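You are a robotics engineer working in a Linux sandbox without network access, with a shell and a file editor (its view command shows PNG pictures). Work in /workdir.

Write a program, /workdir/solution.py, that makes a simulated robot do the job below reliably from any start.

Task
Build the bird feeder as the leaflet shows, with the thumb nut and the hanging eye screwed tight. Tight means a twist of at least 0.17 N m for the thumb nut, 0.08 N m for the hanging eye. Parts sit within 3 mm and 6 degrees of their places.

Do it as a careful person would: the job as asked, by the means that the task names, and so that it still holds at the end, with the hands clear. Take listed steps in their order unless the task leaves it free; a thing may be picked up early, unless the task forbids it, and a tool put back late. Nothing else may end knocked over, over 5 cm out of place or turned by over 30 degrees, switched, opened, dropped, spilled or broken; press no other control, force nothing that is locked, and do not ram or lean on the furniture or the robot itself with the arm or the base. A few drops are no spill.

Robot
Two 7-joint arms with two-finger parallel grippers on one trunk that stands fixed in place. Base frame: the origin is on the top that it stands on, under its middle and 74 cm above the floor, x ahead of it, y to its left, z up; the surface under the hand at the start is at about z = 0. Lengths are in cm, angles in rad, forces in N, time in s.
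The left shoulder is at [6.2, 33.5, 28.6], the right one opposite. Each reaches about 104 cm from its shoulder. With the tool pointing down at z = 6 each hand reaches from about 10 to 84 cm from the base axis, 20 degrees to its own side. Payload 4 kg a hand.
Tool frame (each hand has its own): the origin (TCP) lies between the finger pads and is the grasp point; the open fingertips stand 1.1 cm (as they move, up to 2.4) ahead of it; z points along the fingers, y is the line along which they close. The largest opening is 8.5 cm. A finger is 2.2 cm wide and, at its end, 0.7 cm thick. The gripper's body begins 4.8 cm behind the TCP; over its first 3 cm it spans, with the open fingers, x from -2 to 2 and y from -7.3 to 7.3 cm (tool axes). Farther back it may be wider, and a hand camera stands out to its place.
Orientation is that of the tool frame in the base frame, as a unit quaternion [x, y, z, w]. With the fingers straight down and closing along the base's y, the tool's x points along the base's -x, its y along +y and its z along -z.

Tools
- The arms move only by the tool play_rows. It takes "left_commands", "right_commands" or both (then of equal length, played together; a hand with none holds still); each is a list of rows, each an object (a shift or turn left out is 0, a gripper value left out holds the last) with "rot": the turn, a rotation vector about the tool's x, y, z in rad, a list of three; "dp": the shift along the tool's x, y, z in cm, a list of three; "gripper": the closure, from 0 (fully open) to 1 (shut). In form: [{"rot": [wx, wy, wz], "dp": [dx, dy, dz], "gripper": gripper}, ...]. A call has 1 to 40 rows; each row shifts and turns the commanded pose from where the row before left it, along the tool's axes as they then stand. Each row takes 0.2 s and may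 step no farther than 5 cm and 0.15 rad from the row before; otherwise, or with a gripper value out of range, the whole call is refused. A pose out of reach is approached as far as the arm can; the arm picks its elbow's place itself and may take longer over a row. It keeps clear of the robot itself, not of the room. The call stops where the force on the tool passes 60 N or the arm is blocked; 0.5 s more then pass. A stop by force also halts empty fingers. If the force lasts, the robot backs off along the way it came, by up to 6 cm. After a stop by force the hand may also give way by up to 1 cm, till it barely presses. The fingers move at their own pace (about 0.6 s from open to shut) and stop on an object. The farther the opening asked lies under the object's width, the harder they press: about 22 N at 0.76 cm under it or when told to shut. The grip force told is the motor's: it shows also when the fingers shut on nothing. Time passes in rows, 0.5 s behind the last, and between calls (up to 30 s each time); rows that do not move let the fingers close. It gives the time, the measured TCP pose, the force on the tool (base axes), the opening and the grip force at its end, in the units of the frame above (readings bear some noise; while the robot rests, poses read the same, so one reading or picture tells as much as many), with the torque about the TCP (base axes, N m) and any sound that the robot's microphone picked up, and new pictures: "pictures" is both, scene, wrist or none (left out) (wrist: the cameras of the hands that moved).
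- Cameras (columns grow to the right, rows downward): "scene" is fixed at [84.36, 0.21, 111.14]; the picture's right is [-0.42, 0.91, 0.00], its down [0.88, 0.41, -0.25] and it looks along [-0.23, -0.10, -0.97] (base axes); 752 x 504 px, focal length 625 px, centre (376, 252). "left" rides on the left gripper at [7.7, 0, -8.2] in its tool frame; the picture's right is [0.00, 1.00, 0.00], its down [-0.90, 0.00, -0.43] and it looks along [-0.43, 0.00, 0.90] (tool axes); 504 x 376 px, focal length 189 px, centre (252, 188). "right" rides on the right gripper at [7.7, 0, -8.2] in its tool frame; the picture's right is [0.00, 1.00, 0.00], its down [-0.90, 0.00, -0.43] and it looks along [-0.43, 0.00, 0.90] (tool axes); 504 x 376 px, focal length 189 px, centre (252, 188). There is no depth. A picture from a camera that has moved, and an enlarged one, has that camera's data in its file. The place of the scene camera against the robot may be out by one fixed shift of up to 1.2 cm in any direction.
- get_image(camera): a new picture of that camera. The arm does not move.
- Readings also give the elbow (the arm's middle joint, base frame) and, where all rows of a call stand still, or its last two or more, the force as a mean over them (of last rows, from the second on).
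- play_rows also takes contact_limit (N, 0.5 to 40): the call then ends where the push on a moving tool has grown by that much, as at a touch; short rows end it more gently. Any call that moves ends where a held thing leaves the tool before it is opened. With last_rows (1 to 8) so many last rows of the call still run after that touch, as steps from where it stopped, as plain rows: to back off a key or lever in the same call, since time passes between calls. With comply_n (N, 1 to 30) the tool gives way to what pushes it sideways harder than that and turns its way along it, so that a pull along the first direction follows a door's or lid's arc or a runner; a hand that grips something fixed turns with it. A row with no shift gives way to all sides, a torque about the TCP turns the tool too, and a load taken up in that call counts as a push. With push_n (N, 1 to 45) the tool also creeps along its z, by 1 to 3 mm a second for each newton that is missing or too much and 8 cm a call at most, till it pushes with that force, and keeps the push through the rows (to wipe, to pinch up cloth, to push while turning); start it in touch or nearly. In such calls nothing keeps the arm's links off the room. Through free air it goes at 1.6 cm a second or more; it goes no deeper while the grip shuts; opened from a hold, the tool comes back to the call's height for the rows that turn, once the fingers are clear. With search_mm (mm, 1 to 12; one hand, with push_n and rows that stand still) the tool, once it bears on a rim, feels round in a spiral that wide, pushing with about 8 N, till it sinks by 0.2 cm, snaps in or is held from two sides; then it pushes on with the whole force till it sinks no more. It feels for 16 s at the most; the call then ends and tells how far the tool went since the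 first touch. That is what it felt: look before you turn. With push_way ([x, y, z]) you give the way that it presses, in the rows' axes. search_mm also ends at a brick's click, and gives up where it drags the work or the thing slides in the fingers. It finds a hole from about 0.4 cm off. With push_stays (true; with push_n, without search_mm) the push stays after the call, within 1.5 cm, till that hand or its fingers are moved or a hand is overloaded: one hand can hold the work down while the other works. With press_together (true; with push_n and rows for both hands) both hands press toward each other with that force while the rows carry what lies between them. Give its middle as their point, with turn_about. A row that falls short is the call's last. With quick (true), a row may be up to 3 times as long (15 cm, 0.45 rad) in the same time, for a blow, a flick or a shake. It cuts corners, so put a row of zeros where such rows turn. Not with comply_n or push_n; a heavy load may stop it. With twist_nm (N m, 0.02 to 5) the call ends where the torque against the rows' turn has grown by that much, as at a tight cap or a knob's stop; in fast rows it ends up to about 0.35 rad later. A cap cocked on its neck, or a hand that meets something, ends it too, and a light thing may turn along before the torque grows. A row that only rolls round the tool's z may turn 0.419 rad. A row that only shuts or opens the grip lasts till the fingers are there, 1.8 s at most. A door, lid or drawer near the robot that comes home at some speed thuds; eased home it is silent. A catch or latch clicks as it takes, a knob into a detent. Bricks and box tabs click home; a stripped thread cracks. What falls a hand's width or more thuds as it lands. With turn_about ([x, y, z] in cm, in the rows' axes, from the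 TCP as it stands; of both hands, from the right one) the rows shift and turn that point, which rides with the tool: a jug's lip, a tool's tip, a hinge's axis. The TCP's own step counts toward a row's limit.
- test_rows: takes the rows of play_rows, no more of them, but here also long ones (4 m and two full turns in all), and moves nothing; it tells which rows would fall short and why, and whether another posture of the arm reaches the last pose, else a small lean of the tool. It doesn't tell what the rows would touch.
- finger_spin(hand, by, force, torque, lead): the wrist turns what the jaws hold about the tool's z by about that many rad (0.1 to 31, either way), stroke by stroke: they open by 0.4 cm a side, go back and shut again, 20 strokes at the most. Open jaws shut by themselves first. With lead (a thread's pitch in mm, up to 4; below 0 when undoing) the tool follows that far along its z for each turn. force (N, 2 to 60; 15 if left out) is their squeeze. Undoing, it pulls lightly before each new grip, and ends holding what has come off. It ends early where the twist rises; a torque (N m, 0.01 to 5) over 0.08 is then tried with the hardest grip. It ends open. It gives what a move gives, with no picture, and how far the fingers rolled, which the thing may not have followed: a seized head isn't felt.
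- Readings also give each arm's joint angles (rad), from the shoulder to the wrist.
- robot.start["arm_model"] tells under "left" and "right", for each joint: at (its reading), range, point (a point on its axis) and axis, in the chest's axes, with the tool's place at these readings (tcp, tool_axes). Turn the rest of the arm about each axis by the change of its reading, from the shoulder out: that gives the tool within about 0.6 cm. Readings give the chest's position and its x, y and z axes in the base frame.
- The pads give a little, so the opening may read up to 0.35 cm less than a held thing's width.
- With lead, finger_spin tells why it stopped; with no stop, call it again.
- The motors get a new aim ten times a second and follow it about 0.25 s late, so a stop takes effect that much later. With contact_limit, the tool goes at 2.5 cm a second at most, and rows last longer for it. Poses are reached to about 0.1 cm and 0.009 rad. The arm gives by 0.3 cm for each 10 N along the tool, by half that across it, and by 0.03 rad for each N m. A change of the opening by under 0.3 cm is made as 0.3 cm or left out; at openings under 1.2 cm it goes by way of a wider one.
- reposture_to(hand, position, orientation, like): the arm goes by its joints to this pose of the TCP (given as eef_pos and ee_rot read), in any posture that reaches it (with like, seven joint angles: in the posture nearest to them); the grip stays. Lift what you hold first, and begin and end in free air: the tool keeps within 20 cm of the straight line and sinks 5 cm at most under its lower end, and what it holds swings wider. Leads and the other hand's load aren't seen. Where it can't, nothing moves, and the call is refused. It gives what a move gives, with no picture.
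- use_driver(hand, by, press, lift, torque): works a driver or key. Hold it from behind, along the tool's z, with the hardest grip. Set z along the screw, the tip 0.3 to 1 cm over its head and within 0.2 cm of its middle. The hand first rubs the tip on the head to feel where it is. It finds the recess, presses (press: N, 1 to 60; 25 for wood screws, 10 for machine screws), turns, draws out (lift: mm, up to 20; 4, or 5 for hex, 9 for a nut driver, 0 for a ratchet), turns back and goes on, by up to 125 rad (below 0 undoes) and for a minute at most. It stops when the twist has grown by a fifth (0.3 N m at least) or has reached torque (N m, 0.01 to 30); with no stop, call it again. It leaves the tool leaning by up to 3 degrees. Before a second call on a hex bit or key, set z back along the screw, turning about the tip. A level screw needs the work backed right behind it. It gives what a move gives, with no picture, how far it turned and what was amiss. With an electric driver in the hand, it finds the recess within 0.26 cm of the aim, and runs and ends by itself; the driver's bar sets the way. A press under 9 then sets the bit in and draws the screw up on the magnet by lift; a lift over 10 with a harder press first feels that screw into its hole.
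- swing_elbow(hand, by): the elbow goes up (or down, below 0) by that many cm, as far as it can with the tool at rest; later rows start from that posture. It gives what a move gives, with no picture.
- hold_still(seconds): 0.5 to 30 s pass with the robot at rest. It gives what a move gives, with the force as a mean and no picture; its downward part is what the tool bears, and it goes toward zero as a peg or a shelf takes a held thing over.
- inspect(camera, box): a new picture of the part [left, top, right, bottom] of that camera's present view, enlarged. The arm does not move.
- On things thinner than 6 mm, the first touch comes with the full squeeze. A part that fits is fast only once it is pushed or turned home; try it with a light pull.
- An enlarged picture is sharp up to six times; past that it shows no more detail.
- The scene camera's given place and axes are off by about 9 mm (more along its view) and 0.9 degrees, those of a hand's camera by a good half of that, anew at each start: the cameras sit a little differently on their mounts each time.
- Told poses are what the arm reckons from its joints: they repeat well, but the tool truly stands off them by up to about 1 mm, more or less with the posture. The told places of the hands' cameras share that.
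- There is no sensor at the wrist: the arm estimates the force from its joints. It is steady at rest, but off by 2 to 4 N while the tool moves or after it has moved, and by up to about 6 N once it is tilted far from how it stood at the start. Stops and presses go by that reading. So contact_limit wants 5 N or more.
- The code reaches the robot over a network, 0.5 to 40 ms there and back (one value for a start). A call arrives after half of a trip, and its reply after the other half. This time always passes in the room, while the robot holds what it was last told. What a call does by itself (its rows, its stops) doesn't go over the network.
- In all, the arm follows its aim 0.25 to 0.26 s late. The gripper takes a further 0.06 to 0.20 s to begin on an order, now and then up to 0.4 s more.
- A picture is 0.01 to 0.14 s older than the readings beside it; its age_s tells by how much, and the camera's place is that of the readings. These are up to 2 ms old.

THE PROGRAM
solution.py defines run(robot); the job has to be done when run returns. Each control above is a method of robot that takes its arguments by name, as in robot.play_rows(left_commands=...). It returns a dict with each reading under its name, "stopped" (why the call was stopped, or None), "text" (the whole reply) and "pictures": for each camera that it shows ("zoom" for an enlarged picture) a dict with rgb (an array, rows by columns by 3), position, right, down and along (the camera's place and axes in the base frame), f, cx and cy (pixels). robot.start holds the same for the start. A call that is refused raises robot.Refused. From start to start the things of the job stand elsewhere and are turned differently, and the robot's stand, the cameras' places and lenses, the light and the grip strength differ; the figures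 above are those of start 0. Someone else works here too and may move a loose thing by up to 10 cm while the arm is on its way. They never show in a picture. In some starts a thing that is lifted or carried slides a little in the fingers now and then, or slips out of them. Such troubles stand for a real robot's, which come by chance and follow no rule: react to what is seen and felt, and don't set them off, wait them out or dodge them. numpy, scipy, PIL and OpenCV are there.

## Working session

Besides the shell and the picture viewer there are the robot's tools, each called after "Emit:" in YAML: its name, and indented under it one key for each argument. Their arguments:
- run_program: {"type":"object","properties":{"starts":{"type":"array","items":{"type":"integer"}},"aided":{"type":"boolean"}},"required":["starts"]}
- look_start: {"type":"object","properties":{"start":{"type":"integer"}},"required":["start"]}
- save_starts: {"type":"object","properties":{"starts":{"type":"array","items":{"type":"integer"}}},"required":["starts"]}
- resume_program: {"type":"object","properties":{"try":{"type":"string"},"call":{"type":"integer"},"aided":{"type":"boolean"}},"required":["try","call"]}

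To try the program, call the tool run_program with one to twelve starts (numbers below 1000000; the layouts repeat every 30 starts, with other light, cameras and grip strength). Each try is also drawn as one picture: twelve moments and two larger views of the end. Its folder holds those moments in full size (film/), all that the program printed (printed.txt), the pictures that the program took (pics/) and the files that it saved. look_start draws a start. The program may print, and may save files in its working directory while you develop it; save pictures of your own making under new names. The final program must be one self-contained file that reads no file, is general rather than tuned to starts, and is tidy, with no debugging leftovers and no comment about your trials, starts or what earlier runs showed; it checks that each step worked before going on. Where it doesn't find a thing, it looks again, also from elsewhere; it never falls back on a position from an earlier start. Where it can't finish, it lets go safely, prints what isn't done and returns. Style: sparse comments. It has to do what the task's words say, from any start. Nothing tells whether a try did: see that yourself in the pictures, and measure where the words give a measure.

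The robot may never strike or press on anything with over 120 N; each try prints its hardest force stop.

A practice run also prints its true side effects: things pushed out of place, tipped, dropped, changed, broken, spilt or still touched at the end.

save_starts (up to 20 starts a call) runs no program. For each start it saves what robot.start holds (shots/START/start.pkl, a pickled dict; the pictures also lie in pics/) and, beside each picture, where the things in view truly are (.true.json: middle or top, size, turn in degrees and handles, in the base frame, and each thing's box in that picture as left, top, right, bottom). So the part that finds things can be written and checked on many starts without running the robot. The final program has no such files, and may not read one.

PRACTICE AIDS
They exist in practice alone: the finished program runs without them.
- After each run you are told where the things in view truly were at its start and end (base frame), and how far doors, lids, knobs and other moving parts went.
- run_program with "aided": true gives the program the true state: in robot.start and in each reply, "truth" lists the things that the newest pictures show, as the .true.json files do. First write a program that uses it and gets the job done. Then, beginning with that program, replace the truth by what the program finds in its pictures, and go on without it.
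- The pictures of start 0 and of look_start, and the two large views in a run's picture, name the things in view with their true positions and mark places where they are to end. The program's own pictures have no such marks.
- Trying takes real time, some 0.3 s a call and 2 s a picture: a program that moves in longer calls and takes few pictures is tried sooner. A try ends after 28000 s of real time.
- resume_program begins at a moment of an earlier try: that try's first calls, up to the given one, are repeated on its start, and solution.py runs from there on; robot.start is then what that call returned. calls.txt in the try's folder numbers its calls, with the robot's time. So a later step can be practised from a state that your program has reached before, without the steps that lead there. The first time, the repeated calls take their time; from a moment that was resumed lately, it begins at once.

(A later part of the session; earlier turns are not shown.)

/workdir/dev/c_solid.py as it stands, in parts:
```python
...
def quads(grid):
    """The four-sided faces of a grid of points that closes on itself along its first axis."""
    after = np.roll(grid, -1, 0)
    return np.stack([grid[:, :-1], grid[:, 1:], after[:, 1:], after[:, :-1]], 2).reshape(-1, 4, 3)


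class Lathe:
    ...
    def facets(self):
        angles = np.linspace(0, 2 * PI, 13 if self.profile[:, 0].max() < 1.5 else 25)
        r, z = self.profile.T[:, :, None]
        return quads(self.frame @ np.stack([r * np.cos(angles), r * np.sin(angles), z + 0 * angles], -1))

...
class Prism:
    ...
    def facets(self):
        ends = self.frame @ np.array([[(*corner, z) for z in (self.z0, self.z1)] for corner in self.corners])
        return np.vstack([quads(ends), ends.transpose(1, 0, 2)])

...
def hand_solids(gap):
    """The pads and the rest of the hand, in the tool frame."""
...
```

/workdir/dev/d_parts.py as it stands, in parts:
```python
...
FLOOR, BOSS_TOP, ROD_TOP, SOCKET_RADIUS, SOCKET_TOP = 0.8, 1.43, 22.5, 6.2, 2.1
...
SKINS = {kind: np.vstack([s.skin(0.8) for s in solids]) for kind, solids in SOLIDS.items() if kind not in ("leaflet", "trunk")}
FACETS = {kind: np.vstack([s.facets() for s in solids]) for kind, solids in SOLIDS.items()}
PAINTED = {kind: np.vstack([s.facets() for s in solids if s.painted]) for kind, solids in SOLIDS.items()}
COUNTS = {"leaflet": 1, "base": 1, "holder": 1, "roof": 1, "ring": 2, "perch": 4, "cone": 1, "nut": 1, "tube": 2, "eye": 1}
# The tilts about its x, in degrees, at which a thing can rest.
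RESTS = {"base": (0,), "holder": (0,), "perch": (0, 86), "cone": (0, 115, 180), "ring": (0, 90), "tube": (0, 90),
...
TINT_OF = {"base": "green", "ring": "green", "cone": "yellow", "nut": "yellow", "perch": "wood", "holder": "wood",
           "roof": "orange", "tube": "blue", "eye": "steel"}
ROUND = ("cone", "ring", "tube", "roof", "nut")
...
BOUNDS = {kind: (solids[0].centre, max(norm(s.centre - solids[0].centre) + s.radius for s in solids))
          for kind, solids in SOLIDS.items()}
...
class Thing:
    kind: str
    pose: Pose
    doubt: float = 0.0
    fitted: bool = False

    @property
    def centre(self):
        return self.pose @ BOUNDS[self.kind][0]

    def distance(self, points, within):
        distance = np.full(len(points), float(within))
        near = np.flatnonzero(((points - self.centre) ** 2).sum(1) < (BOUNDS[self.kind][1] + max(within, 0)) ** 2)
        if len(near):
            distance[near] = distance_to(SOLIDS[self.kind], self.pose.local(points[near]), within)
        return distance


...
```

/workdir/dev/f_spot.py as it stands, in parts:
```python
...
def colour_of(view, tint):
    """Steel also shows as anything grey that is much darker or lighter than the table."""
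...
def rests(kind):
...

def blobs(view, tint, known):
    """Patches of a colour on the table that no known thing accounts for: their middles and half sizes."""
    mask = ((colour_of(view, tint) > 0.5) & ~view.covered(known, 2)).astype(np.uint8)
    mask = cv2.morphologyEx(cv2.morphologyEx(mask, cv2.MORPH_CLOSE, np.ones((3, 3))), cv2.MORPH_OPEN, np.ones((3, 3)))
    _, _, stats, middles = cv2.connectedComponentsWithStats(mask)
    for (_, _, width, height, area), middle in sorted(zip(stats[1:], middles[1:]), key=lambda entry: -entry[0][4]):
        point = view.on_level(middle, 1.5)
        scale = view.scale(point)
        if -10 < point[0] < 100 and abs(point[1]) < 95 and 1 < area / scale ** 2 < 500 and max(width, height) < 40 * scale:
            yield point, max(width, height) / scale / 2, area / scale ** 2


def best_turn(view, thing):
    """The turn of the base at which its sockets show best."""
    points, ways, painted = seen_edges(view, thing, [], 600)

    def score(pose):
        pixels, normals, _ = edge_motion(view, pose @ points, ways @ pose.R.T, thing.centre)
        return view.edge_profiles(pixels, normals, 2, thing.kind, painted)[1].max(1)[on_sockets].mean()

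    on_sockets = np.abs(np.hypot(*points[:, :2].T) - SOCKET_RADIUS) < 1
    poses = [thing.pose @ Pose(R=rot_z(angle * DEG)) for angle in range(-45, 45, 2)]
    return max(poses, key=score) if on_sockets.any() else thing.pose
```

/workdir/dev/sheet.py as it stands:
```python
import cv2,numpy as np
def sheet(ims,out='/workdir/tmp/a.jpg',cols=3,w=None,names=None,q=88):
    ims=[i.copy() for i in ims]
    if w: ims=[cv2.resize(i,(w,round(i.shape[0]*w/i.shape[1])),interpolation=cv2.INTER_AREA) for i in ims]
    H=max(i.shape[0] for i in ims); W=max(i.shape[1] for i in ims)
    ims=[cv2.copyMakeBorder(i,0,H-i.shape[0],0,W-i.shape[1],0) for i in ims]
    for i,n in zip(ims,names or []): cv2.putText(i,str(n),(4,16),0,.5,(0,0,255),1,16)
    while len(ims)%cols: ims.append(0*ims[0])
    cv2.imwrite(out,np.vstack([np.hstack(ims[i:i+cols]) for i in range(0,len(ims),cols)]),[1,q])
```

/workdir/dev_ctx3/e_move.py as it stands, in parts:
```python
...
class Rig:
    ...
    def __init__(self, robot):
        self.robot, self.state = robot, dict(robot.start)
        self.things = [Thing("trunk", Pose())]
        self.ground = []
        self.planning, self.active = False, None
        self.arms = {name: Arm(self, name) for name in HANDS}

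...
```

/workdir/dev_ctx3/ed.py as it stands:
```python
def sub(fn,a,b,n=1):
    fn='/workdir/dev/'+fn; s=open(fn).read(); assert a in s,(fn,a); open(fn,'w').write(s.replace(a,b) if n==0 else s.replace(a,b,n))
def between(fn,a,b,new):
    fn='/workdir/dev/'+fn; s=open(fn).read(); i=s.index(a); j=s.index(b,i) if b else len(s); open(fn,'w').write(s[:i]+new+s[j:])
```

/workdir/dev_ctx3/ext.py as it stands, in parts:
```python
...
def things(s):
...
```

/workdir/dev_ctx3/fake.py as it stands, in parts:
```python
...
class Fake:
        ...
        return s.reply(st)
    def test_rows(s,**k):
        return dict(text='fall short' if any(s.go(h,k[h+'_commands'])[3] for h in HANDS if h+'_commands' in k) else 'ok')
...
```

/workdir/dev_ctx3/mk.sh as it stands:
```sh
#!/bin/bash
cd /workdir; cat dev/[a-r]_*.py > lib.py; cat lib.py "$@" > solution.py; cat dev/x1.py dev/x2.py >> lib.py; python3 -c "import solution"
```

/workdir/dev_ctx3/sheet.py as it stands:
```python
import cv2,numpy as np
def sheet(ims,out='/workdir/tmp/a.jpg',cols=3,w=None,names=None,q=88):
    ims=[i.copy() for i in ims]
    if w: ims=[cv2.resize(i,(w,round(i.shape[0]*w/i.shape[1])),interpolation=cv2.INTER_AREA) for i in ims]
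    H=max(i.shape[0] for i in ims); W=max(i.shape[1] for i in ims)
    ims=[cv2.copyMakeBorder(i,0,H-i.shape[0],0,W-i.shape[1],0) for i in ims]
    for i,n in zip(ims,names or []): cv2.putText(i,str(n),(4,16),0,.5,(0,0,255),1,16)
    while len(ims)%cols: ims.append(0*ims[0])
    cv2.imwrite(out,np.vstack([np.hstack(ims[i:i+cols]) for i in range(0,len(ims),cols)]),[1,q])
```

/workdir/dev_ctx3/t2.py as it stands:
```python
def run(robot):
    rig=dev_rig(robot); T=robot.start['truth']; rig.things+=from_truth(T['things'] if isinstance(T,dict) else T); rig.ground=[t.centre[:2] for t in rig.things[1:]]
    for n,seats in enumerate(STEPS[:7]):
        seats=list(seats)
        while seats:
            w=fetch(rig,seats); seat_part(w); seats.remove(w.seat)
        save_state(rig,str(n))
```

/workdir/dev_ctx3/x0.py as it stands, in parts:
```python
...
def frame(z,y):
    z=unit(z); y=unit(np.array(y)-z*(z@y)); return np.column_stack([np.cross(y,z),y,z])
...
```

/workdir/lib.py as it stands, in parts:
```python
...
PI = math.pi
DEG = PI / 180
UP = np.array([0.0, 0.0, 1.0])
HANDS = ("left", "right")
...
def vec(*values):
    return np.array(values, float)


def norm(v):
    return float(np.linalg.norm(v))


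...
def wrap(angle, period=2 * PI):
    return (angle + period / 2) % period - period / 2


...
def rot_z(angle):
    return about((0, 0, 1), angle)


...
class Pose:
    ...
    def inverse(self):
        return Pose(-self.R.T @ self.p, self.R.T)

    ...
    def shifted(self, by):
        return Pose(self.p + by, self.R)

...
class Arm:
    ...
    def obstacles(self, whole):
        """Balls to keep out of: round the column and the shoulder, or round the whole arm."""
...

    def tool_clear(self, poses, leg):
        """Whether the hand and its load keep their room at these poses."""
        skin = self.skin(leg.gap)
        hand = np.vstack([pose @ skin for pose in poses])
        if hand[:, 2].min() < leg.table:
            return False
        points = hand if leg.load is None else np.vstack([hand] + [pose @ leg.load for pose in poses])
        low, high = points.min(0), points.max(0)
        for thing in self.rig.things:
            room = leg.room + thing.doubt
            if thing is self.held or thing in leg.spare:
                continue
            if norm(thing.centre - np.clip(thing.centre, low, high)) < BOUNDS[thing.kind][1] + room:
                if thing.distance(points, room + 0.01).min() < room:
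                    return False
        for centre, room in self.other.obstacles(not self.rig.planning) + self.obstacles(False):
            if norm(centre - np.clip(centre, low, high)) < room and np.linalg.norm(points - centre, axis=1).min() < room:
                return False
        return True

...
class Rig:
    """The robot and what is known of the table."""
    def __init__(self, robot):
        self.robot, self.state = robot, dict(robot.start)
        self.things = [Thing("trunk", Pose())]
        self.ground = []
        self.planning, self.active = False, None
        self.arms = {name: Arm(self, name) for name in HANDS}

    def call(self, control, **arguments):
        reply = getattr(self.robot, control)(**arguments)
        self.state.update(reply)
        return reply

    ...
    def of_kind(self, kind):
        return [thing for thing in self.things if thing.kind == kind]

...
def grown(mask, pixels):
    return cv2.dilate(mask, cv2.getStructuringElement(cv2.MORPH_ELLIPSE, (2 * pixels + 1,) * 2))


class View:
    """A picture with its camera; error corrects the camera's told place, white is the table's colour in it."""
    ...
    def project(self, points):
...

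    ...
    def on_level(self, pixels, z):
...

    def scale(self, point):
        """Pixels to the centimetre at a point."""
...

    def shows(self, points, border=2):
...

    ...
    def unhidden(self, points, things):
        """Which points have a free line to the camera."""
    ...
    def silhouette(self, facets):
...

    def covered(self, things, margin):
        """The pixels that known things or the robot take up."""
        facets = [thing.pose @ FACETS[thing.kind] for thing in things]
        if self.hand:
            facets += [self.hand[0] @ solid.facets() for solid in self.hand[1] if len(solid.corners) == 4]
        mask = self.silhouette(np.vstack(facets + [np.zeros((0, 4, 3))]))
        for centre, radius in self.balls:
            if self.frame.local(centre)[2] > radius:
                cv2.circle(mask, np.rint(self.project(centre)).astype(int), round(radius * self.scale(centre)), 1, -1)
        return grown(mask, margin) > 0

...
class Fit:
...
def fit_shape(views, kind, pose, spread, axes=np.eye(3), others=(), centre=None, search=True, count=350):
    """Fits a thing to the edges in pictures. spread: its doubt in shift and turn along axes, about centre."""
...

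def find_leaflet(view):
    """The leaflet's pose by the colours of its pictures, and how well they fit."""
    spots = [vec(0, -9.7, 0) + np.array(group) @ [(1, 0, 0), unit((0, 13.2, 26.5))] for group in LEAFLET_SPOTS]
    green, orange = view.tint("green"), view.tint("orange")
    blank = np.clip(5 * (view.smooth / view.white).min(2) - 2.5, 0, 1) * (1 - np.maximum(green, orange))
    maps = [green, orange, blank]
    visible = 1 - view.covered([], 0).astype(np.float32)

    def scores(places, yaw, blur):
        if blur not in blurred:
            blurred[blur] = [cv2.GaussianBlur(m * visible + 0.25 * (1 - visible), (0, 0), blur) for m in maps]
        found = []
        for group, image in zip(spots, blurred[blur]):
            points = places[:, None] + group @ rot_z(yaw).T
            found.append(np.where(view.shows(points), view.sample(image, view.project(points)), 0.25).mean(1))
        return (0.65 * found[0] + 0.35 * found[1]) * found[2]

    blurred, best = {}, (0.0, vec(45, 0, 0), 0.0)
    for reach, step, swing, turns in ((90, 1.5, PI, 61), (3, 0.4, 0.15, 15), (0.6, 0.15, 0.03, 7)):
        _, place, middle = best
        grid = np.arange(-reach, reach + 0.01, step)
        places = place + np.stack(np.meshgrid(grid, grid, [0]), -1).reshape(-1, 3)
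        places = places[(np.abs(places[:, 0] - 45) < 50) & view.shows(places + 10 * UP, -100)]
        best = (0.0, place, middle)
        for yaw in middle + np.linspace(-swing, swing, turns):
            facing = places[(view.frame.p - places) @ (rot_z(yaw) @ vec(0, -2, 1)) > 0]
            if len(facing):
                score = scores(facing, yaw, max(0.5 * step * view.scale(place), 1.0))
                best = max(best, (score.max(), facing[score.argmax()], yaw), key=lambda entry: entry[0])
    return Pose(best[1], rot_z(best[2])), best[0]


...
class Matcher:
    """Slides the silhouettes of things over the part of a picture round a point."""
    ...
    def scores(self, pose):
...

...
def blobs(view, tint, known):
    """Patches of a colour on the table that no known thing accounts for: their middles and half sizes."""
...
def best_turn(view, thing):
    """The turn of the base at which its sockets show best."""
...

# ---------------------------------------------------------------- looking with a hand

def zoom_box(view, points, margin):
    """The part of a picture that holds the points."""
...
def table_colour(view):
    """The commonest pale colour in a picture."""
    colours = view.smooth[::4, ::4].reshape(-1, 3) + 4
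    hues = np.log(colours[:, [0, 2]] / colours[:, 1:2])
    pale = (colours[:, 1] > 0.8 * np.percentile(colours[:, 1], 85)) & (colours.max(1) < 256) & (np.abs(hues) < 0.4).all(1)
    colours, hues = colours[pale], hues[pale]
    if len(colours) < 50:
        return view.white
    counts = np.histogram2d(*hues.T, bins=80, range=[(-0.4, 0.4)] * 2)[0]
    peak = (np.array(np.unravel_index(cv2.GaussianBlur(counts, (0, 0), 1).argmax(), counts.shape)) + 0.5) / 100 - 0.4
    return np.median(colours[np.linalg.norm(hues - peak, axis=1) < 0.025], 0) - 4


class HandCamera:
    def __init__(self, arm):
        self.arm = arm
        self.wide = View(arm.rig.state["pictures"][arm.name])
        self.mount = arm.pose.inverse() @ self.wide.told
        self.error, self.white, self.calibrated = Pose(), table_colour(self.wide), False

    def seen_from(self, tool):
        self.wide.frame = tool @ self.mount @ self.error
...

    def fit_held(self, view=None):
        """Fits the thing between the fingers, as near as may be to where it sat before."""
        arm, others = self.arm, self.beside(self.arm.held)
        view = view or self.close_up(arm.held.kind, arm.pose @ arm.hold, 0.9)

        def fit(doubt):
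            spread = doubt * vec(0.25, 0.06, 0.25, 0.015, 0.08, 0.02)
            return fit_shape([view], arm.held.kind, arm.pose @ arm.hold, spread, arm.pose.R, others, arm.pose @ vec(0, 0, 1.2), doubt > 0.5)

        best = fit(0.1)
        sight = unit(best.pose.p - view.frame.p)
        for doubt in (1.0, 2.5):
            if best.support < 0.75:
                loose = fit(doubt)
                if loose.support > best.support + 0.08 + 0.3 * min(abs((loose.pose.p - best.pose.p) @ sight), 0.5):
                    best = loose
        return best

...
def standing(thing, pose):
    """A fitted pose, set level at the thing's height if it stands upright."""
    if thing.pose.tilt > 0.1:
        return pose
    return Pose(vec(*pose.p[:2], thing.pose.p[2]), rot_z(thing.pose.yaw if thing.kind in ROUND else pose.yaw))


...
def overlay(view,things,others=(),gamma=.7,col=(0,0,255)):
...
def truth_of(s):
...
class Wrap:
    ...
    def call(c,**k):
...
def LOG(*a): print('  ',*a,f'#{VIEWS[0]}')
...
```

```bash
cd /workdir/dev; python3 - <<'E'
from ed import *
sub('f_spot.py','''def find_leaflet(view):''','''def find_leaflet(view, known):''')
sub('f_spot.py','''    maps = [green, orange, blank]
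    visible = 1 - view.covered([], 0).astype(np.float32)
''','''    hidden, unknown = view.covered(known, 4), (0.2, 0.2, 0.7)
    maps = [np.where(hidden, value, image).astype(np.float32) for image, value in zip((green, orange, blank), unknown)]
''')
sub('f_spot.py','''    def scores(places, yaw, blur):
        if blur not in blurred:
            blurred[blur] = [cv2.GaussianBlur(m * visible + 0.25 * (1 - visible), (0, 0), blur) for m in maps]
        found = []
        for group, image in zip(spots, blurred[blur]):
''','''    def scores(places, yaw):
        found = []
        for group, image, value in zip(spots, blurred, unknown):
''')
sub('f_spot.py','''view.project(points)), 0.25).mean(1))''','''view.project(points)), value).mean(1))''')
sub('f_spot.py','''    blurred, best = {}, (0.0, vec(45, 0, 0), 0.0)''','''    best = (0.0, vec(45, 0, 0), 0.0)''')
sub('f_spot.py','''        best = (0.0, place, middle)
''','''        blurred = [cv2.GaussianBlur(image, (0, 0), np.clip(0.5 * step * view.scale(place), 1, 5)) for image in maps]
        best = (0.0, place, middle)
''')
sub('f_spot.py','''scores(facing, yaw, max(0.5 * step * view.scale(place), 1.0))''','''scores(facing, yaw)''')

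sub('g_look.py','# ---------------------------------------------------------------- looking with a hand','# ---------------------------------------------------------------- looking')
sub('g_look.py','''    """The commonest pale colour in a picture."""
    colours = view.smooth[::4, ::4].reshape(-1, 3) + 4
''','''    """The commonest pale colour in front of the robot."""
    points = view.on_level(np.dstack(np.meshgrid(*(np.arange(0, n, 3) for n in view.size))), 0)
    near = (np.abs(points[..., 0] - 45) < 35) & (np.abs(points[..., 1]) < 60) & ~view.covered([], 0)[::3, ::3]
    colours = view.smooth[::3, ::3][near if near.sum() > 500 else ...].reshape(-1, 3) + 4
''')
between('g_look.py','class HandCamera:','    def fit_held','''class Camera:
    """Finds things and keeps track of them."""

    def __init__(self, rig, name):
        self.rig, self.name = rig, name
        self.wide = View(rig.state["pictures"][name])
        self.error, self.white, self.calibrated = Pose(), table_colour(self.wide), False

    def picture(self, points, margin):
        if points is None:
            return self.rig.call("get_image", camera=self.name)["pictures"][self.name]
        return self.rig.call("inspect", camera=self.name, box=zoom_box(self.wide, points, margin))["pictures"]["zoom"]

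    def close_up(self, kind, pose, margin):
        """The nut is enlarged less, so that its knurl passes for a smooth rim."""
        return self.view(pose @ SKINS[kind], max(margin, 3.0) if kind == "nut" else margin)

    def beside(self, thing):
        return [other for other in self.rig.things if other is not thing and norm(other.centre - thing.centre) < 40]

    def doubt_at(self, point):
        return 0.003 * norm(point - self.wide.frame.p) if self.calibrated else 3.0

    def fit_standing(self, thing, doubt, views=None, sink=0.08, lean=None):
        """Fits a thing that rests on a level surface."""
        views = views or [self.close_up(thing.kind, thing.pose, 0.4 + 2 * doubt)]
        lean = lean or (0.003 if thing.level else 0.03)
        spin = 1e-4 if thing.kind in ROUND and thing.level else min(0.25, 0.01 + doubt / BOUNDS[thing.kind][1] / 1.5)
        return fit_shape(views, thing.kind, thing.pose, [doubt, doubt, sink, lean, lean, spin], others=self.beside(thing))

    def guesses(self, view, kinds, point, reach, poses=rests):
        """What may lie round a point: scores and things, the best first."""
        found = []
        for kind in kinds:
            matcher = Matcher(view, kind, point, reach, self.rig.things)
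            found += [(score, Thing(kind, pose)) for score, pose in matcher.best(poses(kind))]
        return sorted(found, key=lambda entry: -entry[0])

    def confirm(self, guess, kinds, poses=rests, least=0.3):
        """Looks closely at a guess; gives the thing that is there, if any."""
        view, best = self.close_up(guess.kind, guess.pose, 2.5), (0.0, None)
        guesses = self.guesses(view, kinds, guess.centre, 1.5, poses)
        for score, thing in guesses[:5]:
            if score < max(least, guesses[0][0] - 0.15) or best[0] > score + 0.85:
                break
            if thing.kind == "base":
                thing.pose = standing(thing, self.fit_standing(thing, 0.3, [view], lean=0.01).pose)
                thing.pose = best_turn(view, thing)
            fit = self.fit_standing(thing, 0.25, [view], lean=None if self.calibrated else 0.015)
            if not thing.level and fit.support < 0.7:
                leaning = self.fit_standing(thing, 0.3, [view], 0.3, 0.2)
                fit = leaning if leaning.support > fit.support + 0.1 else fit
            thing.pose, thing.doubt = standing(thing, fit.pose), self.doubt_at(thing.centre)
            LOG('confirm', self.name, thing.kind, round(score, 2), round(fit.support, 2), fit.count, thing.centre.round(1), round(thing.pose.tilt / DEG))
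            if fit.support > 0.5 and fit.count > 25 and score + fit.support > best[0] and self.rig.has_room(thing):
                best = score + fit.support, thing
        return best[1]

    def search(self, view, kinds, around=None):
        """Adds to what is known the missing things that a view shows."""
        rig = self.rig
        for tint in dict.fromkeys(TINT_OF[kind] for kind in kinds if kind in TINT_OF):
            alike, tried = [kind for kind in COUNTS if TINT_OF.get(kind) == tint], []
            while set(alike) & set(kinds) & set(rig.missing()):
                fresh = (blob for blob in blobs(view, tint, rig.things) if all(norm(blob[0] - old) > 0.7 for old in tried))
                point, reach, area = next(fresh, (None, 0, 0))
                if point is None:
                    break
                tried.append(point)
                fitting = [kind for kind in alike if area > (30 if BOUNDS[kind][1] > 5.5 and kind != "perch" else 0)]
                if not fitting or (around is not None and norm(point - around) > 25):
                    continue
                score, guess = self.guesses(view, fitting, point, np.clip(reach, 1.5, 10))[0]
                LOG('blob', tint, point.round(), round(area), guess.kind, round(score, 2))
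                thing = score > 0.25 and guess.kind in kinds and self.confirm(guess, fitting)
                if thing and thing.kind in rig.missing():
                    rig.things.append(thing)
        if "leaflet" in kinds and "leaflet" in rig.missing():
            pose, score = find_leaflet(view, rig.things)
            LOG('leaflet', round(score, 2))
            if score > 0.33:
                rig.things.append(Thing("leaflet", pose, 0.5 + self.doubt_at(pose.p)))


class SceneCamera(Camera):
    def __init__(self, rig):
        super().__init__(rig, "scene")

    def view(self, points=None, margin=0.4):
        """A new picture, enlarged round the points if there are any."""
        balls = [ball for arm in self.rig.arms.values() for ball in arm.screen()]
        return View(self.picture(points, margin), self.error, self.white, None, balls)


class HandCamera(Camera):
    def __init__(self, arm):
        super().__init__(arm.rig, arm.name)
        self.arm, self.mount = arm, arm.pose.inverse() @ self.wide.told

    def view(self, points=None, margin=0.4):
        """A new picture, enlarged round the points if there are any."""
        arm = self.arm
        self.wide.frame = arm.pose @ self.mount @ self.error
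        picture = self.picture(points, margin)
        pads, rest = hand_solids(arm.gap)
        if arm.held:
            arm.held.pose = arm.pose @ arm.hold
        return View(picture, self.error, self.white, (arm.pose, pads + rest[:7]), arm.other.screen())

''')
sub('g_look.py','''    if thing.pose.tilt > 0.1:
        return pose
    return Pose(vec(*pose.p[:2], thing.pose.p[2]), rot_z(thing.pose.yaw if thing.kind in ROUND else pose.yaw))''','''    if not thing.level:
        return pose
    return Pose(vec(*pose.p[:2], thing.pose.p[2]), rot_z(0 if thing.kind in ROUND else pose.yaw - thing.pose.yaw) @ thing.pose.R)''')
sub('d_parts.py','''    def distance(self, points, within):
        distance = np.full''','''    @property
    def level(self):
        return abs(self.pose.R[2, 2]) > 0.995

    def distance(self, points, within):
        distance = np.full''')
sub('e_move.py','''    def tool_clear(self''','''    def screen(self):
        """Balls behind which the arm hides things."""
        return [(centre, 0.85 * radius - 0.5) for centre, radius in self.obstacles(True)]

    def tool_clear(self''')
sub('e_move.py','''        self.arms = {name: Arm(self, name) for name in HANDS}
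''','''        self.arms = {name: Arm(self, name) for name in HANDS}
        self.scene = SceneCamera(self)
''')
sub('e_move.py','''    @property
    def base(self):''','''    def missing(self):
        return [kind for kind, count in COUNTS.items() if len(self.of_kind(kind)) < count]

    def has_room(self, thing):
        """Whether a thing can be where it seems to be, beside the known ones."""
        points = thing.pose @ SKINS[thing.kind]
        return all(other.distance(points, 0.1).min() > -0.3 - other.doubt and norm(other.centre - thing.centre) > 1
                   for other in self.things if other is not thing)

    @property
    def base(self):''')
sub('f_see.py','''            facets += [self.hand[0] @ solid.facets() for solid in self.hand[1] if len(solid.corners) == 4]''','''            facets += [self.hand[0] @ solid.facets() for solid in self.hand[1]]''')
sub('c_solid.py','''        return np.vstack([quads(ends), ends.transpose(1, 0, 2)])''','''        return np.vstack([quads(ends)] + [ends[[0, k, k + 1, k + 2]].transpose(1, 0, 2) for k in range(1, len(ends) - 2)])''')
sub('fake.py','''    def test_rows''','''    def get_image(s,camera): return dict(pictures={camera:s.start['pictures'][camera]})
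    def inspect(s,camera,box):
        p=dict(s.start['pictures'][camera]); H,W=p['rgb'].shape[:2]; l,t,r,b=box; k=min(W/(r-l),2.); s.zooms=getattr(s,'zooms',0)+1
        p['rgb']=cv2.resize(p['rgb'][t:b,l:r],None,fx=k,fy=k,interpolation=cv2.INTER_CUBIC); p['f']*=k; p['cx']=(p['cx']-l)*k; p['cy']=(p['cy']-t)*k
        return dict(pictures=dict(zoom=p))
    def test_rows''')
E
cd ..; bash dev/mk.sh dev/x1.py dev/x2.py dev/t2.py
cat > tmp/det.py <<'E'
import sys; sys.path[:0]=['/workdir','/workdir/dev']
from fake import *
import lib
if len(sys.argv)>2: lib.LOG=lambda *a:None
for n in map(int,sys.argv[1:]):
    F=Fake(n); rig=Rig(F); T=truth_of(n); t0=time.time(); c=rig.scene; v=c.view()
    c.search(v,['base','leaflet']); 
    tb=[t for t in T if t.kind=='base'][0]
    s=f'{n} '
    if rig.of_kind('base'):
        d=tb.pose.p-rig.base.pose.p; dy=wrap(tb.pose.yaw-rig.base.pose.yaw,PI/2); s+=f'base {d[:2].round(1)} {dy/DEG:.0f} '
        f=c.fit_standing(rig.base,.3,sink=1.,lean=.015); tp=Pose(tb.pose.p,rot_z(rig.base.pose.yaw+dy)); fr=tp@f.pose.inverse()@v.frame
        c.error=v.told.inverse()@fr; c.wide.frame=fr; c.calibrated=True; rig.things=rig.things[:1]+[Thing('base',tp)]; v=c.view()
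    c.search(v,['leaflet']); c.search(v,list(COUNTS))
    for t in rig.things[2:]:
        o=min([o for o in T if o.kind==t.kind],key=lambda o:norm(o.centre-t.centre),default=None)
        if o is None: s+=f'?{t.kind} '; continue
        T.remove(o); e=norm(o.centre-t.centre); dy=0 if t.kind in ROUND else wrap(o.pose.yaw-t.pose.yaw,2*PI if not o.level else PI)/DEG
        if e>1.2 or abs(dy)>10 or abs(o.pose.tilt-t.pose.tilt)>.15: s+=f'BAD:{t.kind}({e:.1f},{dy:.0f},{t.pose.tilt/DEG:.0f}) '
    for o in T:
        if o.kind!='base' or not rig.of_kind('base'): s+=f"miss:{o.kind}{'' if v.shows(o.centre,8) and v.unhidden(o.centre[None]+UP,[])[0] else '(h)'} "
    print(s,'z',F.zooms,round(time.time()-t0,1),flush=True)
    cv2.imwrite(f'tmp/det_{n}.jpg',overlay(v,rig.things[1:]))
E
OMP_NUM_THREADS=1 python3 tmp/det.py 3
```

```text
   blob green [49. -4.  2.] 196 base 0.96 #0
   confirm scene base 0.96 0.9 642 [49.  -4.3  0.8] 0 #0
   leaflet 0.66 #0
   leaflet 0.65 #0
   blob green [ 41. -24.   2.] 22 ring 0.82 #0
   confirm scene ring 0.81 0.86 182 [ 41.4 -23.6   1.6] 0 #0
   blob green [45. 23.  2.] 19 ring 0.8 #0
   confirm scene ring 0.8 0.87 191 [45.  22.5  1.6] 0 #0
   blob wood [ 65. -20.   1.] 155 perch 0.76 #0
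   confirm scene perch 0.79 0.94 58 [ 67.9 -10.4   4. ] 0 #0
   blob wood [ 84. -25.   2.] 10 perch 0.26 #0
   blob wood [ 66. -30.   2.] 10 perch 0.72 #0
   confirm scene perch 0.74 0.78 82 [ 66.5 -29.7   4. ] 0 #0
   confirm scene perch 0.73 0.78 76 [ 66.5 -29.8   4. ] 0 #0
   blob wood [ 73. -42.   2.] 7 perch 0.83 #0
   confirm scene perch 0.81 0.87 72 [ 73.2 -40.9   4. ] 0 #0
   blob wood [45. 22.  2.] 5 perch 0.39 #0
   confirm scene perch 0.39 0.12 81 [45.  22.3  4. ] 0 #0
   confirm scene perch 0.36 0.16 80 [44.9 22.3  4. ] 0 #0
   confirm scene perch 0.36 0.08 82 [45.4 22.5  4. ] 0 #0
   confirm scene perch 0.36 0.16 82 [45.2 22.7  4. ] 0 #0
   confirm scene perch 0.36 0.13 82 [45.5 22.5  4. ] 0 #0
   blob wood [31. 47.  2.] 5 perch 0.39 #0
   confirm scene perch 0.38 0.29 71 [30.5 49.   4. ] 0 #0
   confirm scene perch 0.36 0.26 62 [30.  49.1  4. ] 0 #0
   confirm scene perch 0.33 0.2 75 [30.8 48.6  4. ] 0 #0
   blob wood [ 41. -24.   2.] 4 perch 0.35 #0
   confirm scene perch 0.35 0.08 78 [ 41.7 -23.6   4. ] 0 #0
   confirm scene perch 0.34 0.1 78 [ 41.7 -23.6   4. ] 0 #0
   confirm scene perch 0.33 0.1 78 [ 41.6 -23.6   4. ] 0 #0
   confirm scene perch 0.32 0.13 78 [ 41.5 -23.8   4. ] 0 #0
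   confirm scene perch 0.32 0.15 73 [ 42.  -23.7   4. ] 0 #0
   blob wood [45. 33.  2.] 3 perch 0.36 #0
   confirm scene perch 0.38 0.26 70 [44.6 34.9  4. ] 0 #0
   confirm scene perch 0.32 0.18 57 [43.3 35.9  4. ] 0 #0
   confirm scene perch 0.32 0.2 74 [45.8 33.7  4. ] 0 #0
   blob wood [62. 17.  2.] 3 perch 0.3 #0
   confirm scene perch 0.31 0.18 72 [62.9 16.4  4. ] 0 #0
   blob wood [58. 20.  2.] 3 perch 0.32 #0
   confirm scene perch 0.32 0.29 71 [59.  20.5  4. ] 0 #0
   confirm scene perch 0.31 0.29 72 [58.9 20.6  4. ] 0 #0
   blob wood [ 9. 38.  2.] 3 perch 0.35 #0
   confirm scene perch 0.35 0.23 63 [ 9.5 37.4  4. ] 0 #0
   confirm scene perch 0.34 0.26 70 [10.5 36.8  4. ] 0 #0
   confirm scene perch 0.33 0.21 63 [ 8.9 37.5  4. ] 0 #0
   blob wood [70.  9.  2.] 1 perch 0.28 #0
   blob wood [54. 25.  2.] 1 perch 0.28 #0
   blob orange [ 85. -28.   2.] 97 roof 0.95 #0
   confirm scene roof 0.95 0.94 178 [ 84.4 -28.4   2.7] 0 #0
   blob yellow [60.  8.  2.] 14 cone 0.95 #0
   confirm scene cone 0.95 0.96 89 [59.4  8.1  1.4] 0 #0
   blob yellow [45. 11.  2.] 5 nut 0.89 #0
   confirm scene nut 0.88 1.0 47 [44.5 11.1  0.8] 0 #0
   blob blue [  5. -47.   2.] 301 tube 0.39 #0
   confirm scene tube 0.38 0.24 84 [ 14.5 -45.5   2.5] 90 #0
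   confirm scene tube 0.31 0.06 90 [ 14.9 -45.8   2.5] 90 #0
   confirm scene tube 0.3 0.14 104 [ 14.2 -45.4   2.5] 90 #0
   blob blue [75. 29.  2.] 44 tube 0.12 #0
   blob blue [ 22. -12.   2.] 39 tube 0.63 #0
   confirm scene tube 0.66 0.8 124 [ 22.2 -11.4   2.7] 0 #0
   blob blue [23. -0.  2.] 36 tube 0.65 #0
   confirm scene tube 0.65 0.66 123 [23.2 -0.3  2.7] 0 #0
   confirm scene tube 0.6 0.36 123 [23.1 -0.5  2.5] 83 #0
   confirm scene tube 0.58 0.34 123 [23.1 -0.1  2.5] 90 #0
   confirm scene tube 0.52 0.17 123 [23.1 -0.   2.5] 90 #0
   confirm scene tube 0.51 0.28 124 [23.1 -0.1  2.5] 90 #0
   blob steel [  5. -47.   2.] 304 eye 0.41 #0
   confirm scene eye 0.43 0.0 0 [ -6.6 -43.5   0.8] 0 #0
   confirm scene eye 0.38 0.0 0 [ -6.8 -43.6   0.8] 0 #0
   confirm scene eye 0.36 0.0 0 [ -6.7 -43.4   0.8] 0 #0
   confirm scene eye 0.33 0.0 0 [ -6.9 -43.8   0.8] 0 #0
   confirm scene eye 0.31 0.0 0 [ -7.6 -43.7   0.8] 0 #0
   blob steel [50. 26.  2.] 28 eye 0.31 #0
   confirm scene eye 0.39 0.29 74 [46.2 33.7  0.8] 0 #0
   confirm scene eye 0.38 0.25 74 [46.1 33.6  0.8] 0 #0
   confirm scene eye 0.37 0.2 73 [46.2 33.9  0.8] 0 #0
   confirm scene eye 0.36 0.15 68 [46.2 33.7  0.8] 0 #0
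   confirm scene eye 0.35 0.25 60 [46.3 33.8  0.8] 0 #0
   blob steel [ 1. -7.  2.] 15 eye 0.33 #0
   confirm scene eye 0.32 0.33 61 [ 2.1 -5.8  0.8] 0 #0
   confirm scene eye 0.32 0.31 61 [ 2.2 -5.7  0.8] 0 #0
   blob steel [ -8. -31.   2.] 15 eye 0.25 #0
   blob steel [ 58. -14.   2.] 5 eye 0.65 #0
   confirm scene eye 0.66 0.87 85 [ 57.2 -14.6   1.2] 108 #0
3 base [-1.7 -0.1] 0 miss:perch miss:holder  z 28 16.3
```

```bash
cd /workdir/dev; python3 - <<'E'
from ed import *
between('g_look.py','    def guesses(self','class SceneCamera','''    def guesses(self, view, kind, point, reach):
        """How a thing, or one that looks much like it, may lie round a point: scores and things, the best first."""
        found = []
        alike = [thing for thing in self.rig.things if TINT_OF.get(thing.kind, TINT_OF[kind]) == TINT_OF[kind]]
        for kind in ("cone", "nut") if TINT_OF[kind] == "yellow" else (kind,):
            found += [(score, Thing(kind, pose)) for score, pose in Matcher(view, kind, point, reach, alike).best(rests(kind))]
        return sorted(found, key=lambda entry: -entry[0])

    def confirm(self, guess):
        """Looks closely at a guess; gives the thing that is there, if any."""
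        view, best = self.close_up(guess.kind, guess.pose, 2.5), (0.0, None)
        guesses = self.guesses(view, guess.kind, guess.centre, 1.5)
        for score, rough in guesses[:5]:
            if score < max(0.3, guesses[0][0] - 0.15) or best[0] > score + 0.85:
                break
            for floor in self.rig.floors(rough):
                thing = Thing(rough.kind, rough.pose.shifted(view.on_level(view.project(rough.centre), rough.centre[2] + floor) - rough.centre))
                if thing.kind == "base":
                    thing.pose = standing(thing, self.fit_standing(thing, 0.3, [view], lean=0.01).pose)
                    thing.pose = best_turn(view, thing)
                fit = self.fit_standing(thing, 0.25, [view], lean=None if self.calibrated else 0.015)
                if not thing.level and fit.support < 0.8:
                    leaning = self.fit_standing(thing, 0.3, [view], 0.3, 0.2)
                    fit = leaning if leaning.support > fit.support + 0.1 else fit
                thing.pose, thing.doubt = standing(thing, fit.pose), self.doubt_at(thing.centre)
                LOG('confirm', self.name, thing.kind, round(score, 2), round(fit.support, 2), fit.count, thing.pose.p.round(1), round(thing.pose.tilt / DEG), self.rig.plausible(thing))
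                if fit.support > 0.5 and fit.count > 25 and score + fit.support > best[0] and self.rig.plausible(thing):
                    best = score + fit.support, thing
        return best[1]

    def find(self, view, kind, spots, least):
        """Tries spots, the likeliest first; tells whether anything was found."""
        guesses = [self.guesses(view, kind, point, reach)[0] for point, reach in spots]
        count = len(self.rig.things)
        LOG('spots', kind, [(round(s, 2), *g.centre[:2].round()) for s, g in guesses if s > 0.3])
        for score, guess in sorted(guesses, key=lambda entry: -entry[0])[:6]:
            thing = score > least and kind in self.rig.missing() and self.confirm(guess)
            if thing and thing.kind in self.rig.missing():
                self.rig.add(thing)
        return len(self.rig.things) > count

    def search(self, view, kinds=tuple(COUNTS)):
        """Adds the missing things that a view shows."""
        rig = self.rig
        for kind in kinds:
            tried = []
            while kind in rig.missing() and kind != "leaflet":
                spots = [(point, reach) for point, reach in blobs(view, kind, rig.things) if all(norm(point - old) > 0.7 for old in tried)]
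                tried += [point for point, _ in spots]
                if not self.find(view, kind, spots, 0.42):
                    break
            if kind == "leaflet" and kind in rig.missing():
                pose, score = find_leaflet(view, rig.things)
                LOG('leaflet', round(score, 2))
                if score > 0.36:
                    rig.add(Thing(kind, pose, 0.5 + self.doubt_at(pose.p)))
        for kind in set(kinds) & set(rig.missing()) - set(FIXTURES):
            points = np.array([thing.pose @ vec(x, y, 3) for thing in rig.things for x, y in ON_TOP.get(thing.kind, ())]).reshape(-1, 3)
            points = points[view.shows(points, 5)]
            self.find(view, kind, [(point, 3.5) for point in points[view.unhidden(points, [])]], 0.33)

    def review(self, view, things):
        """Forgets those things that a view shows to be gone, and puts the others right."""
        for thing in things:
            points = (thing.pose @ SKINS[thing.kind])[::5]
            if np.mean(view.shows(points, 5) & view.unhidden(points, [t for t in self.beside(thing) if not t.fitted])) < 0.7:
                continue
            doubt = max(0.2, thing.doubt, self.doubt_at(thing.centre))
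            fit = self.fit_standing(thing, doubt, [view])
            if fit.support < 0.55:
                fit = self.fit_standing(thing, doubt)
            if fit.count > 25 and (fit.support < 0.42 or norm(fit.pose.p - thing.pose.p) > 0.3 + 2 * doubt):
                LOG('gone', self.name, thing.kind, round(fit.support, 2), np.round(fit.pose.p - thing.pose.p, 2))
                self.rig.forget(thing)
            elif fit.support > 0.6 and self.doubt_at(thing.centre) < thing.doubt:
                self.rig.move(thing, standing(thing, fit.pose), self.doubt_at(thing.centre))


''')
sub('d_parts.py','''COUNTS = {"leaflet": 1, "base": 1, "holder": 1, "roof": 1, "ring": 2, "perch": 4, "cone": 1, "nut": 1, "tube": 2, "eye": 1}
''','''COUNTS = {"base": 1, "leaflet": 1, "holder": 1, "roof": 1, "ring": 2, "perch": 4, "cone": 1, "nut": 1, "tube": 2, "eye": 1}
FIXTURES = ("base", "leaflet", "holder")
# Where to look on things that others can rest on, and at what heights.
ON_TOP = {"holder": [(0, y) for y in (-7.5, -2.5, 2.5, 7.5)], "base": list(itertools.product((-4, 4), repeat=2))}
LEDGES = {"holder": (1.2, 2.2), "base": (FLOOR,)}
''')
between('e_move.py','    def has_room','''    @property
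    def base''','''    def floors(self, thing):
        """The heights of what a thing there may rest on."""
        under = [other for other in self.things if thing.kind not in FIXTURES and other.distance(thing.centre[None], 7)[0] < 6]
        return [0.0] + [z for other in under for z in LEDGES.get(other.kind, ())]

    def plausible(self, thing):
        """Whether a thing rests on something and runs into nothing."""
        points, others = thing.pose @ SKINS[thing.kind], [other for other in self.things if other is not thing]
        if any(other.distance(points, 0.1).min() < -0.35 - other.doubt or norm(other.centre - thing.centre) < 1 for other in others):
            return False
        feet = points[points[:, 2] < points[:, 2].min() + 0.3]
        return feet[:, 2].min() < 0.5 or any(np.median(other.distance(feet, 1)) < 0.35 for other in others)

    def add(self, thing):
        self.things.append(thing)
        if thing.kind != "leaflet":
            self.ground.append(thing.centre[:2])
        if thing.kind == "base" and "base" in self.lost:
            old, self.things = self.lost["base"], self.things + self.riders
            pose = Pose(thing.pose.p, rot_z(old.yaw + wrap(thing.pose.yaw - old.yaw, PI / 2)))
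            thing.pose, self.riders = old, []
            self.move(thing, pose, thing.doubt)

    def move(self, thing, pose, doubt=0.0):
        """What is fitted goes with the base."""
        for rider in self.things if thing.kind == "base" else ():
            if rider.fitted:
                rider.pose = pose @ thing.pose.inverse() @ rider.pose
        thing.pose, thing.doubt = pose, doubt

    def forget(self, thing):
        self.lost[thing.kind] = thing.pose
        if thing.kind == "base":
            self.riders = [other for other in self.things if other.fitted]
        self.things = [other for other in self.things if other is not thing and other not in self.riders]

''')
sub('e_move.py','''        self.ground = []
''','''        self.ground, self.riders, self.lost = [], [], {}
''')
between('f_spot.py','def blobs','def best_turn','''def blobs(view, kind, known):
    """Patches of a thing's colour on the table that no known thing accounts for: their middles and half sizes."""
    mask = ((colour_of(view, TINT_OF[kind]) > 0.5) & ~view.covered(known, 2)).astype(np.uint8)
    mask = cv2.morphologyEx(cv2.morphologyEx(mask, cv2.MORPH_CLOSE, np.ones((3, 3))), cv2.MORPH_OPEN, np.ones((3, 3)))
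    _, _, stats, middles = cv2.connectedComponentsWithStats(mask)
    least, most = {"base": (40, 600), "holder": (30, 400), "roof": (20, 300), "tube": (5, 200), "ring": (4, 200)}.get(kind, (1.2, 100))
    for (_, _, width, height, area), middle in zip(stats[1:], middles[1:]):
        point = view.on_level(middle, 1.5)
        scale = view.scale(point)
        if -5 < point[0] < 100 and abs(point[1]) < 95 and least < area / scale ** 2 < most and max(width, height) < 40 * scale:
            yield point, np.clip(max(width, height) / scale / 2, 1.5, 10)


''')
E
cd ..; bash dev/mk.sh dev/x1.py dev/x2.py dev/t2.py; bash tmp/all.sh tmp/det.py
```

```text
0 base [2.5 0.7] -0 BAD:roof(0.5,0,136) miss:cone(h) miss:ring(h)  z 16 20.0
1 base [2.2 1.1] 1 miss:tube miss:roof  z 18 17.9
2 base [-0.3  0.3] 0 BAD:roof(0.5,0,151)  z 15 14.3
3 base [-1.7 -0.1] 0 BAD:roof(0.5,0,142)  z 15 13.3
4 base [-2.4  3.2] -1 BAD:roof(1.2,0,131) BAD:nut(0.6,0,90)  z 15 11.9
5 base [1.8 0.3] 1 BAD:roof(0.5,0,140) BAD:tube(53.4,0,90) miss:cone(h) miss:ring(h) miss:nut(h) miss:eye  z 13 22.5
6 base [2.1 0.9] -0 BAD:roof(0.5,0,137) miss:perch miss:ring(h) miss:tube(h)  z 18 23.8
7 base [ 2.5 -1.9] 1 BAD:roof(0.5,0,136) BAD:nut(0.3,0,180) miss:tube(h)  z 14 11.0
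8 base [-0.4 -0.1] -0 BAD:roof(0.6,0,140) miss:perch(h) miss:eye(h) miss:holder(h)  z 16 15.0
9 base [0.4 1. ] 1 BAD:roof(1.7,0,180) miss:cone(h) miss:ring(h) miss:tube(h) miss:leaflet(h) miss:nut(h)  z 14 22.7
10 base [0.7 0.5] 0 BAD:roof(2.1,0,180) miss:tube(h) miss:nut(h)  z 13 13.4
11 base [ 1.1 -1. ] 0 BAD:roof(0.7,0,150) BAD:perch(87.5,5,86)  z 15 13.1
12 base [0.3 0.6] -0 BAD:roof(0.8,0,141) miss:ring(h) miss:nut(h)  z 14 20.1
13 BAD:holder(2.9,0,0) BAD:roof(3.0,0,134) BAD:ring(26.0,0,90) BAD:perch(2.7,2,0) BAD:perch(3.1,4,0) BAD:perch(3.1,-1,0) BAD:cone(2.7,0,0) BAD:tube(3.0,0,0) BAD:tube(3.0,0,0) BAD:eye(3.2,-3,108) miss:base(h) miss:perch m
14 base [-0.3 -0.8] 1 BAD:roof(1.2,0,140) BAD:nut(0.6,0,84) miss:cone(h) miss:tube(h) miss:tube(h)  z 13 12.4
15 base [-1.8  2.8] -0 BAD:leaflet(1.4,-1,0) BAD:ring(2.3,0,91) BAD:perch(32.0,-42,91) BAD:tube(58.4,0,90) BAD:tube(61.8,0,91) miss:roof  z 17 14.7
16 base [0.  0.5] -1 BAD:roof(0.5,0,140) miss:leaflet  z 15 16.6
17 base [ 1.7 -0.4] -0 BAD:roof(1.6,0,180) BAD:nut(0.2,0,180) BAD:perch(11.0,-58,0) miss:ring(h) miss:leaflet(h)  z 17 24.2
18 base [0.7 0.7] -1 BAD:roof(1.9,0,180) BAD:ring(49.8,0,94)  z 15 13.0
19 base [ 0.8 -0.9] 0 BAD:roof(0.4,0,135) miss:cone(h) miss:nut(h)  z 13 12.6
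20 base [4.3 0.9] -1 BAD:eye(0.5,-19,108) miss:roof  z 15 12.6
21 base [-1.4 -1.8] -0 miss:perch(h) miss:perch(h) miss:roof(h) miss:eye(h) miss:holder(h)  z 13 14.3
22 base [-1.9 -1.6] 0 BAD:roof(0.7,0,140) BAD:perch(13.8,-48,0) miss:perch miss:perch(h)  z 17 22.1
23 base [-0.3 -1.8] -0 BAD:roof(0.5,0,149) BAD:ring(47.5,0,97) BAD:perch(2.9,-110,0) BAD:eye(0.1,-6,98) BAD:perch(22.2,-15,86) miss:nut(h) miss:leaflet(h)  z 15 19.4
24 base [-0.3  2.2] -0 BAD:roof(1.5,0,137) miss:tube(h)  z 14 13.3
25 base [-0.3 -0.7] -0 BAD:roof(0.7,0,180) BAD:nut(0.5,0,90) miss:tube(h)  z 15 15.9
26 base [0.1 0.7] 1 BAD:roof(0.7,0,136)  z 15 10.9
27 base [ 0.4 -0.2] -1 BAD:roof(1.4,0,180)  z 15 15.6
28 base [0.2 0.7] -1 BAD:roof(0.4,0,131) BAD:tube(74.1,0,89) miss:ring(h) miss:ring(h) miss:leaflet(h)  z 14 18.6
29 base [1.5 2.2] -1 miss:tube(h) miss:ring miss:roof  z 15 16.0
```

```bash
cd /workdir/dev; python3 - <<'E'
from ed import *
sub('e_move.py','''        feet = points[points[:, 2] < points[:, 2].min() + 0.3]
        return feet[:, 2].min() < 0.5 or''','''        feet = points[points[:, 2] < points[:, 2].min() + 0.3]
        return min(feet[:, 2].min(), thing.pose.p[2]) < 0.5 or''')
sub('f_spot.py','''def best_turn(''','''def on_table(view, thing, known):
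    """Whether what shows round a thing is mostly bare table."""
    radius = np.linalg.norm(PAINTED[thing.kind] - BOUNDS[thing.kind][0], axis=2).max()
    patch = view.patch(thing.centre, radius + 3, 3)
    inside = patch.silhouette(thing.pose @ FACETS[thing.kind])
    round_it = (grown(inside, 7) > grown(inside, 2)) & ~patch.covered(known, 2)
    ratio = np.log((patch.smooth[round_it] + 4) / (view.white + 4))
    return round_it.sum() < 40 or np.mean((np.ptp(ratio, axis=1) < 0.09) & (ratio.mean(1) > -0.35)) > 0.55


def best_turn(''')
sub('g_look.py','''        for score, guess in sorted(guesses, key=lambda entry: -entry[0])[:6]:
            thing = score > least and kind in self.rig.missing() and self.confirm(guess)
''','''        guesses = [(score, guess) for score, guess in guesses if score > least and on_table(view, guess, self.rig.things)]
        for _, guess in sorted(guesses, key=lambda entry: -entry[0])[:6]:
            thing = kind in self.rig.missing() and self.confirm(guess)
''')
sub('g_look.py','''            found += [(score, Thing(kind, pose)) for score, pose in Matcher(view, kind, point, reach, alike).best(rests(kind))]
''','''            for score, pose in Matcher(view, kind, point, reach, alike).best(rests(kind)):
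                found.append((score - 0.05 * (pose.tilt > 0.1 and kind != "eye"), Thing(kind, pose)))
''')
sub('g_look.py','''                    best = score + fit.support, thing
''','''                    best = score + fit.support, thing
                    thing.dev = round(score, 2), round(fit.support, 2)
''')
E
cd ..; bash dev/mk.sh dev/x1.py dev/x2.py dev/t2.py
python3 - <<'E'
s=open('/workdir/tmp/det.py').read()
s=s.replace("s+=f'BAD:{t.kind}({e:.1f},{dy:.0f},{t.pose.tilt/DEG:.0f}) '","s+=f'BAD:{t.kind}({e:.1f},{dy:.0f},{t.pose.tilt/DEG:.0f}){getattr(t,\"dev\",\"\")} '\n        elif t.kind!='leaflet' and sum(t.dev)<1.3: s+=f'low:{t.kind}{t.dev} '")
s=s.replace("s+=f'?{t.kind} '","s+=f'?{t.kind}{t.dev} '").replace("else '(h)'} \"","else '(h)'} \" if v.shows(o.centre,8) and v.unhidden(o.centre[None]+UP,[])[0] else ''").replace("import lib","import lib; np.set_printoptions(legacy='1.25')")
open('/workdir/tmp/det.py','w').write(s)
E
bash tmp/all.sh tmp/det.py
```

```text
0 base [2.5 0.7] -0 low:eye(0.59, 0.66)  z 13 13.2
1 base [2.2 1.1] 1 low:perch(0.44, 0.84) miss:tube  z 16 15.1
2 base [-0.3  0.3] 0 low:tube(0.52, 0.77)  z 15 12.8
3 base [-1.7 -0.1] 0  z 15 11.9
4 base [-2.4  3.2] -1 low:tube(0.68, 0.51) low:tube(0.67, 0.53)  z 15 9.5
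5 base [1.8 0.3] 1 miss:eye  z 10 18.6
6 base [2.1 0.9] -0 miss:perch  z 17 19.2
7 base [ 2.5 -1.9] 1  z 14 9.3
8 base [-0.4 -0.1] -0 low:tube(0.61, 0.57) low:tube(0.57, 0.69)  z 16 13.7
9 base [0.4 1. ] 1  z 12 19.2
10 base [0.7 0.5] 0  z 13 12.7
11 base [ 1.1 -1. ] 0 low:tube(0.58, 0.71) BAD:perch(40.1,6,0)(0.35, 0.63)  z 16 15.3
12 base [0.3 0.6] -0  z 13 18.1
13 BAD:holder(2.9,0,0)(0.82, 0.77) BAD:roof(3.0,0,0)(0.9, 0.9) BAD:perch(2.7,2,0)(0.85, 0.87) BAD:perch(3.1,4,0)(0.84, 0.68) BAD:perch(3.1,-1,0)(0.8, 0.88) BAD:cone(2.7,0,0)(0.94, 0.98) BAD:tube(3.0,0,0)(0.64, 0.59) BAD:
14 base [-0.3 -0.8] 1  z 13 11.9
15 base [-1.8  2.8] -0 BAD:leaflet(1.4,-1,0) low:ring(0.67, 0.51) BAD:ring(2.3,0,91)(0.49, 0.68) BAD:perch(32.0,-42,91)(0.49, 0.89) low:eye(0.53, 0.73) miss:tube miss:tube miss:roof  z 15 13.4
16 base [0.  0.5] -1 low:eye(0.54, 0.75) miss:leaflet  z 15 15.4
17 base [ 1.7 -0.4] -0 BAD:perch(11.0,-58,0)(0.35, 0.54)  z 17 22.2
18 base [0.7 0.7] -1  z 14 11.1
19 base [ 0.8 -0.9] 0  z 13 12.6
20 base [4.3 0.9] -1 BAD:eye(0.5,-19,108)(0.48, 0.84)  z 15 12.0
21 base [-1.4 -1.8] -0  z 13 14.5
22 base [-1.9 -1.6] 0 low:ring(0.6, 0.61) BAD:perch(13.8,-48,0)(0.45, 0.5) miss:perch  z 17 20.7
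23 base [-0.3 -1.8] -0 BAD:perch(2.9,-110,0)(0.4, 0.69) BAD:eye(0.1,-6,98)(0.52, 0.81)  z 15 20.9
24 base [-0.3  2.2] -0 low:tube(0.59, 0.65)  z 14 13.7
25 base [-0.3 -0.7] -0  z 15 16.1
26 base [0.1 0.7] 1  z 15 10.6
27 base [ 0.4 -0.2] -1  z 15 14.4
28 base [0.2 0.7] -1 BAD:tube(69.1,0,98)(0.38, 0.73)  z 13 16.1
29 base [1.5 2.2] -1 miss:ring  z 13 11.6
```

```bash
cd /workdir; python3 - <<'E'
import sys; sys.path.insert(0,'dev')
from sheet import *
N=[1,15,11,29,28,16]
sheet([cv2.imread(f'tmp/det_{n}.jpg') for n in N],cols=2,names=N)
E
```

```text
(no output)
```

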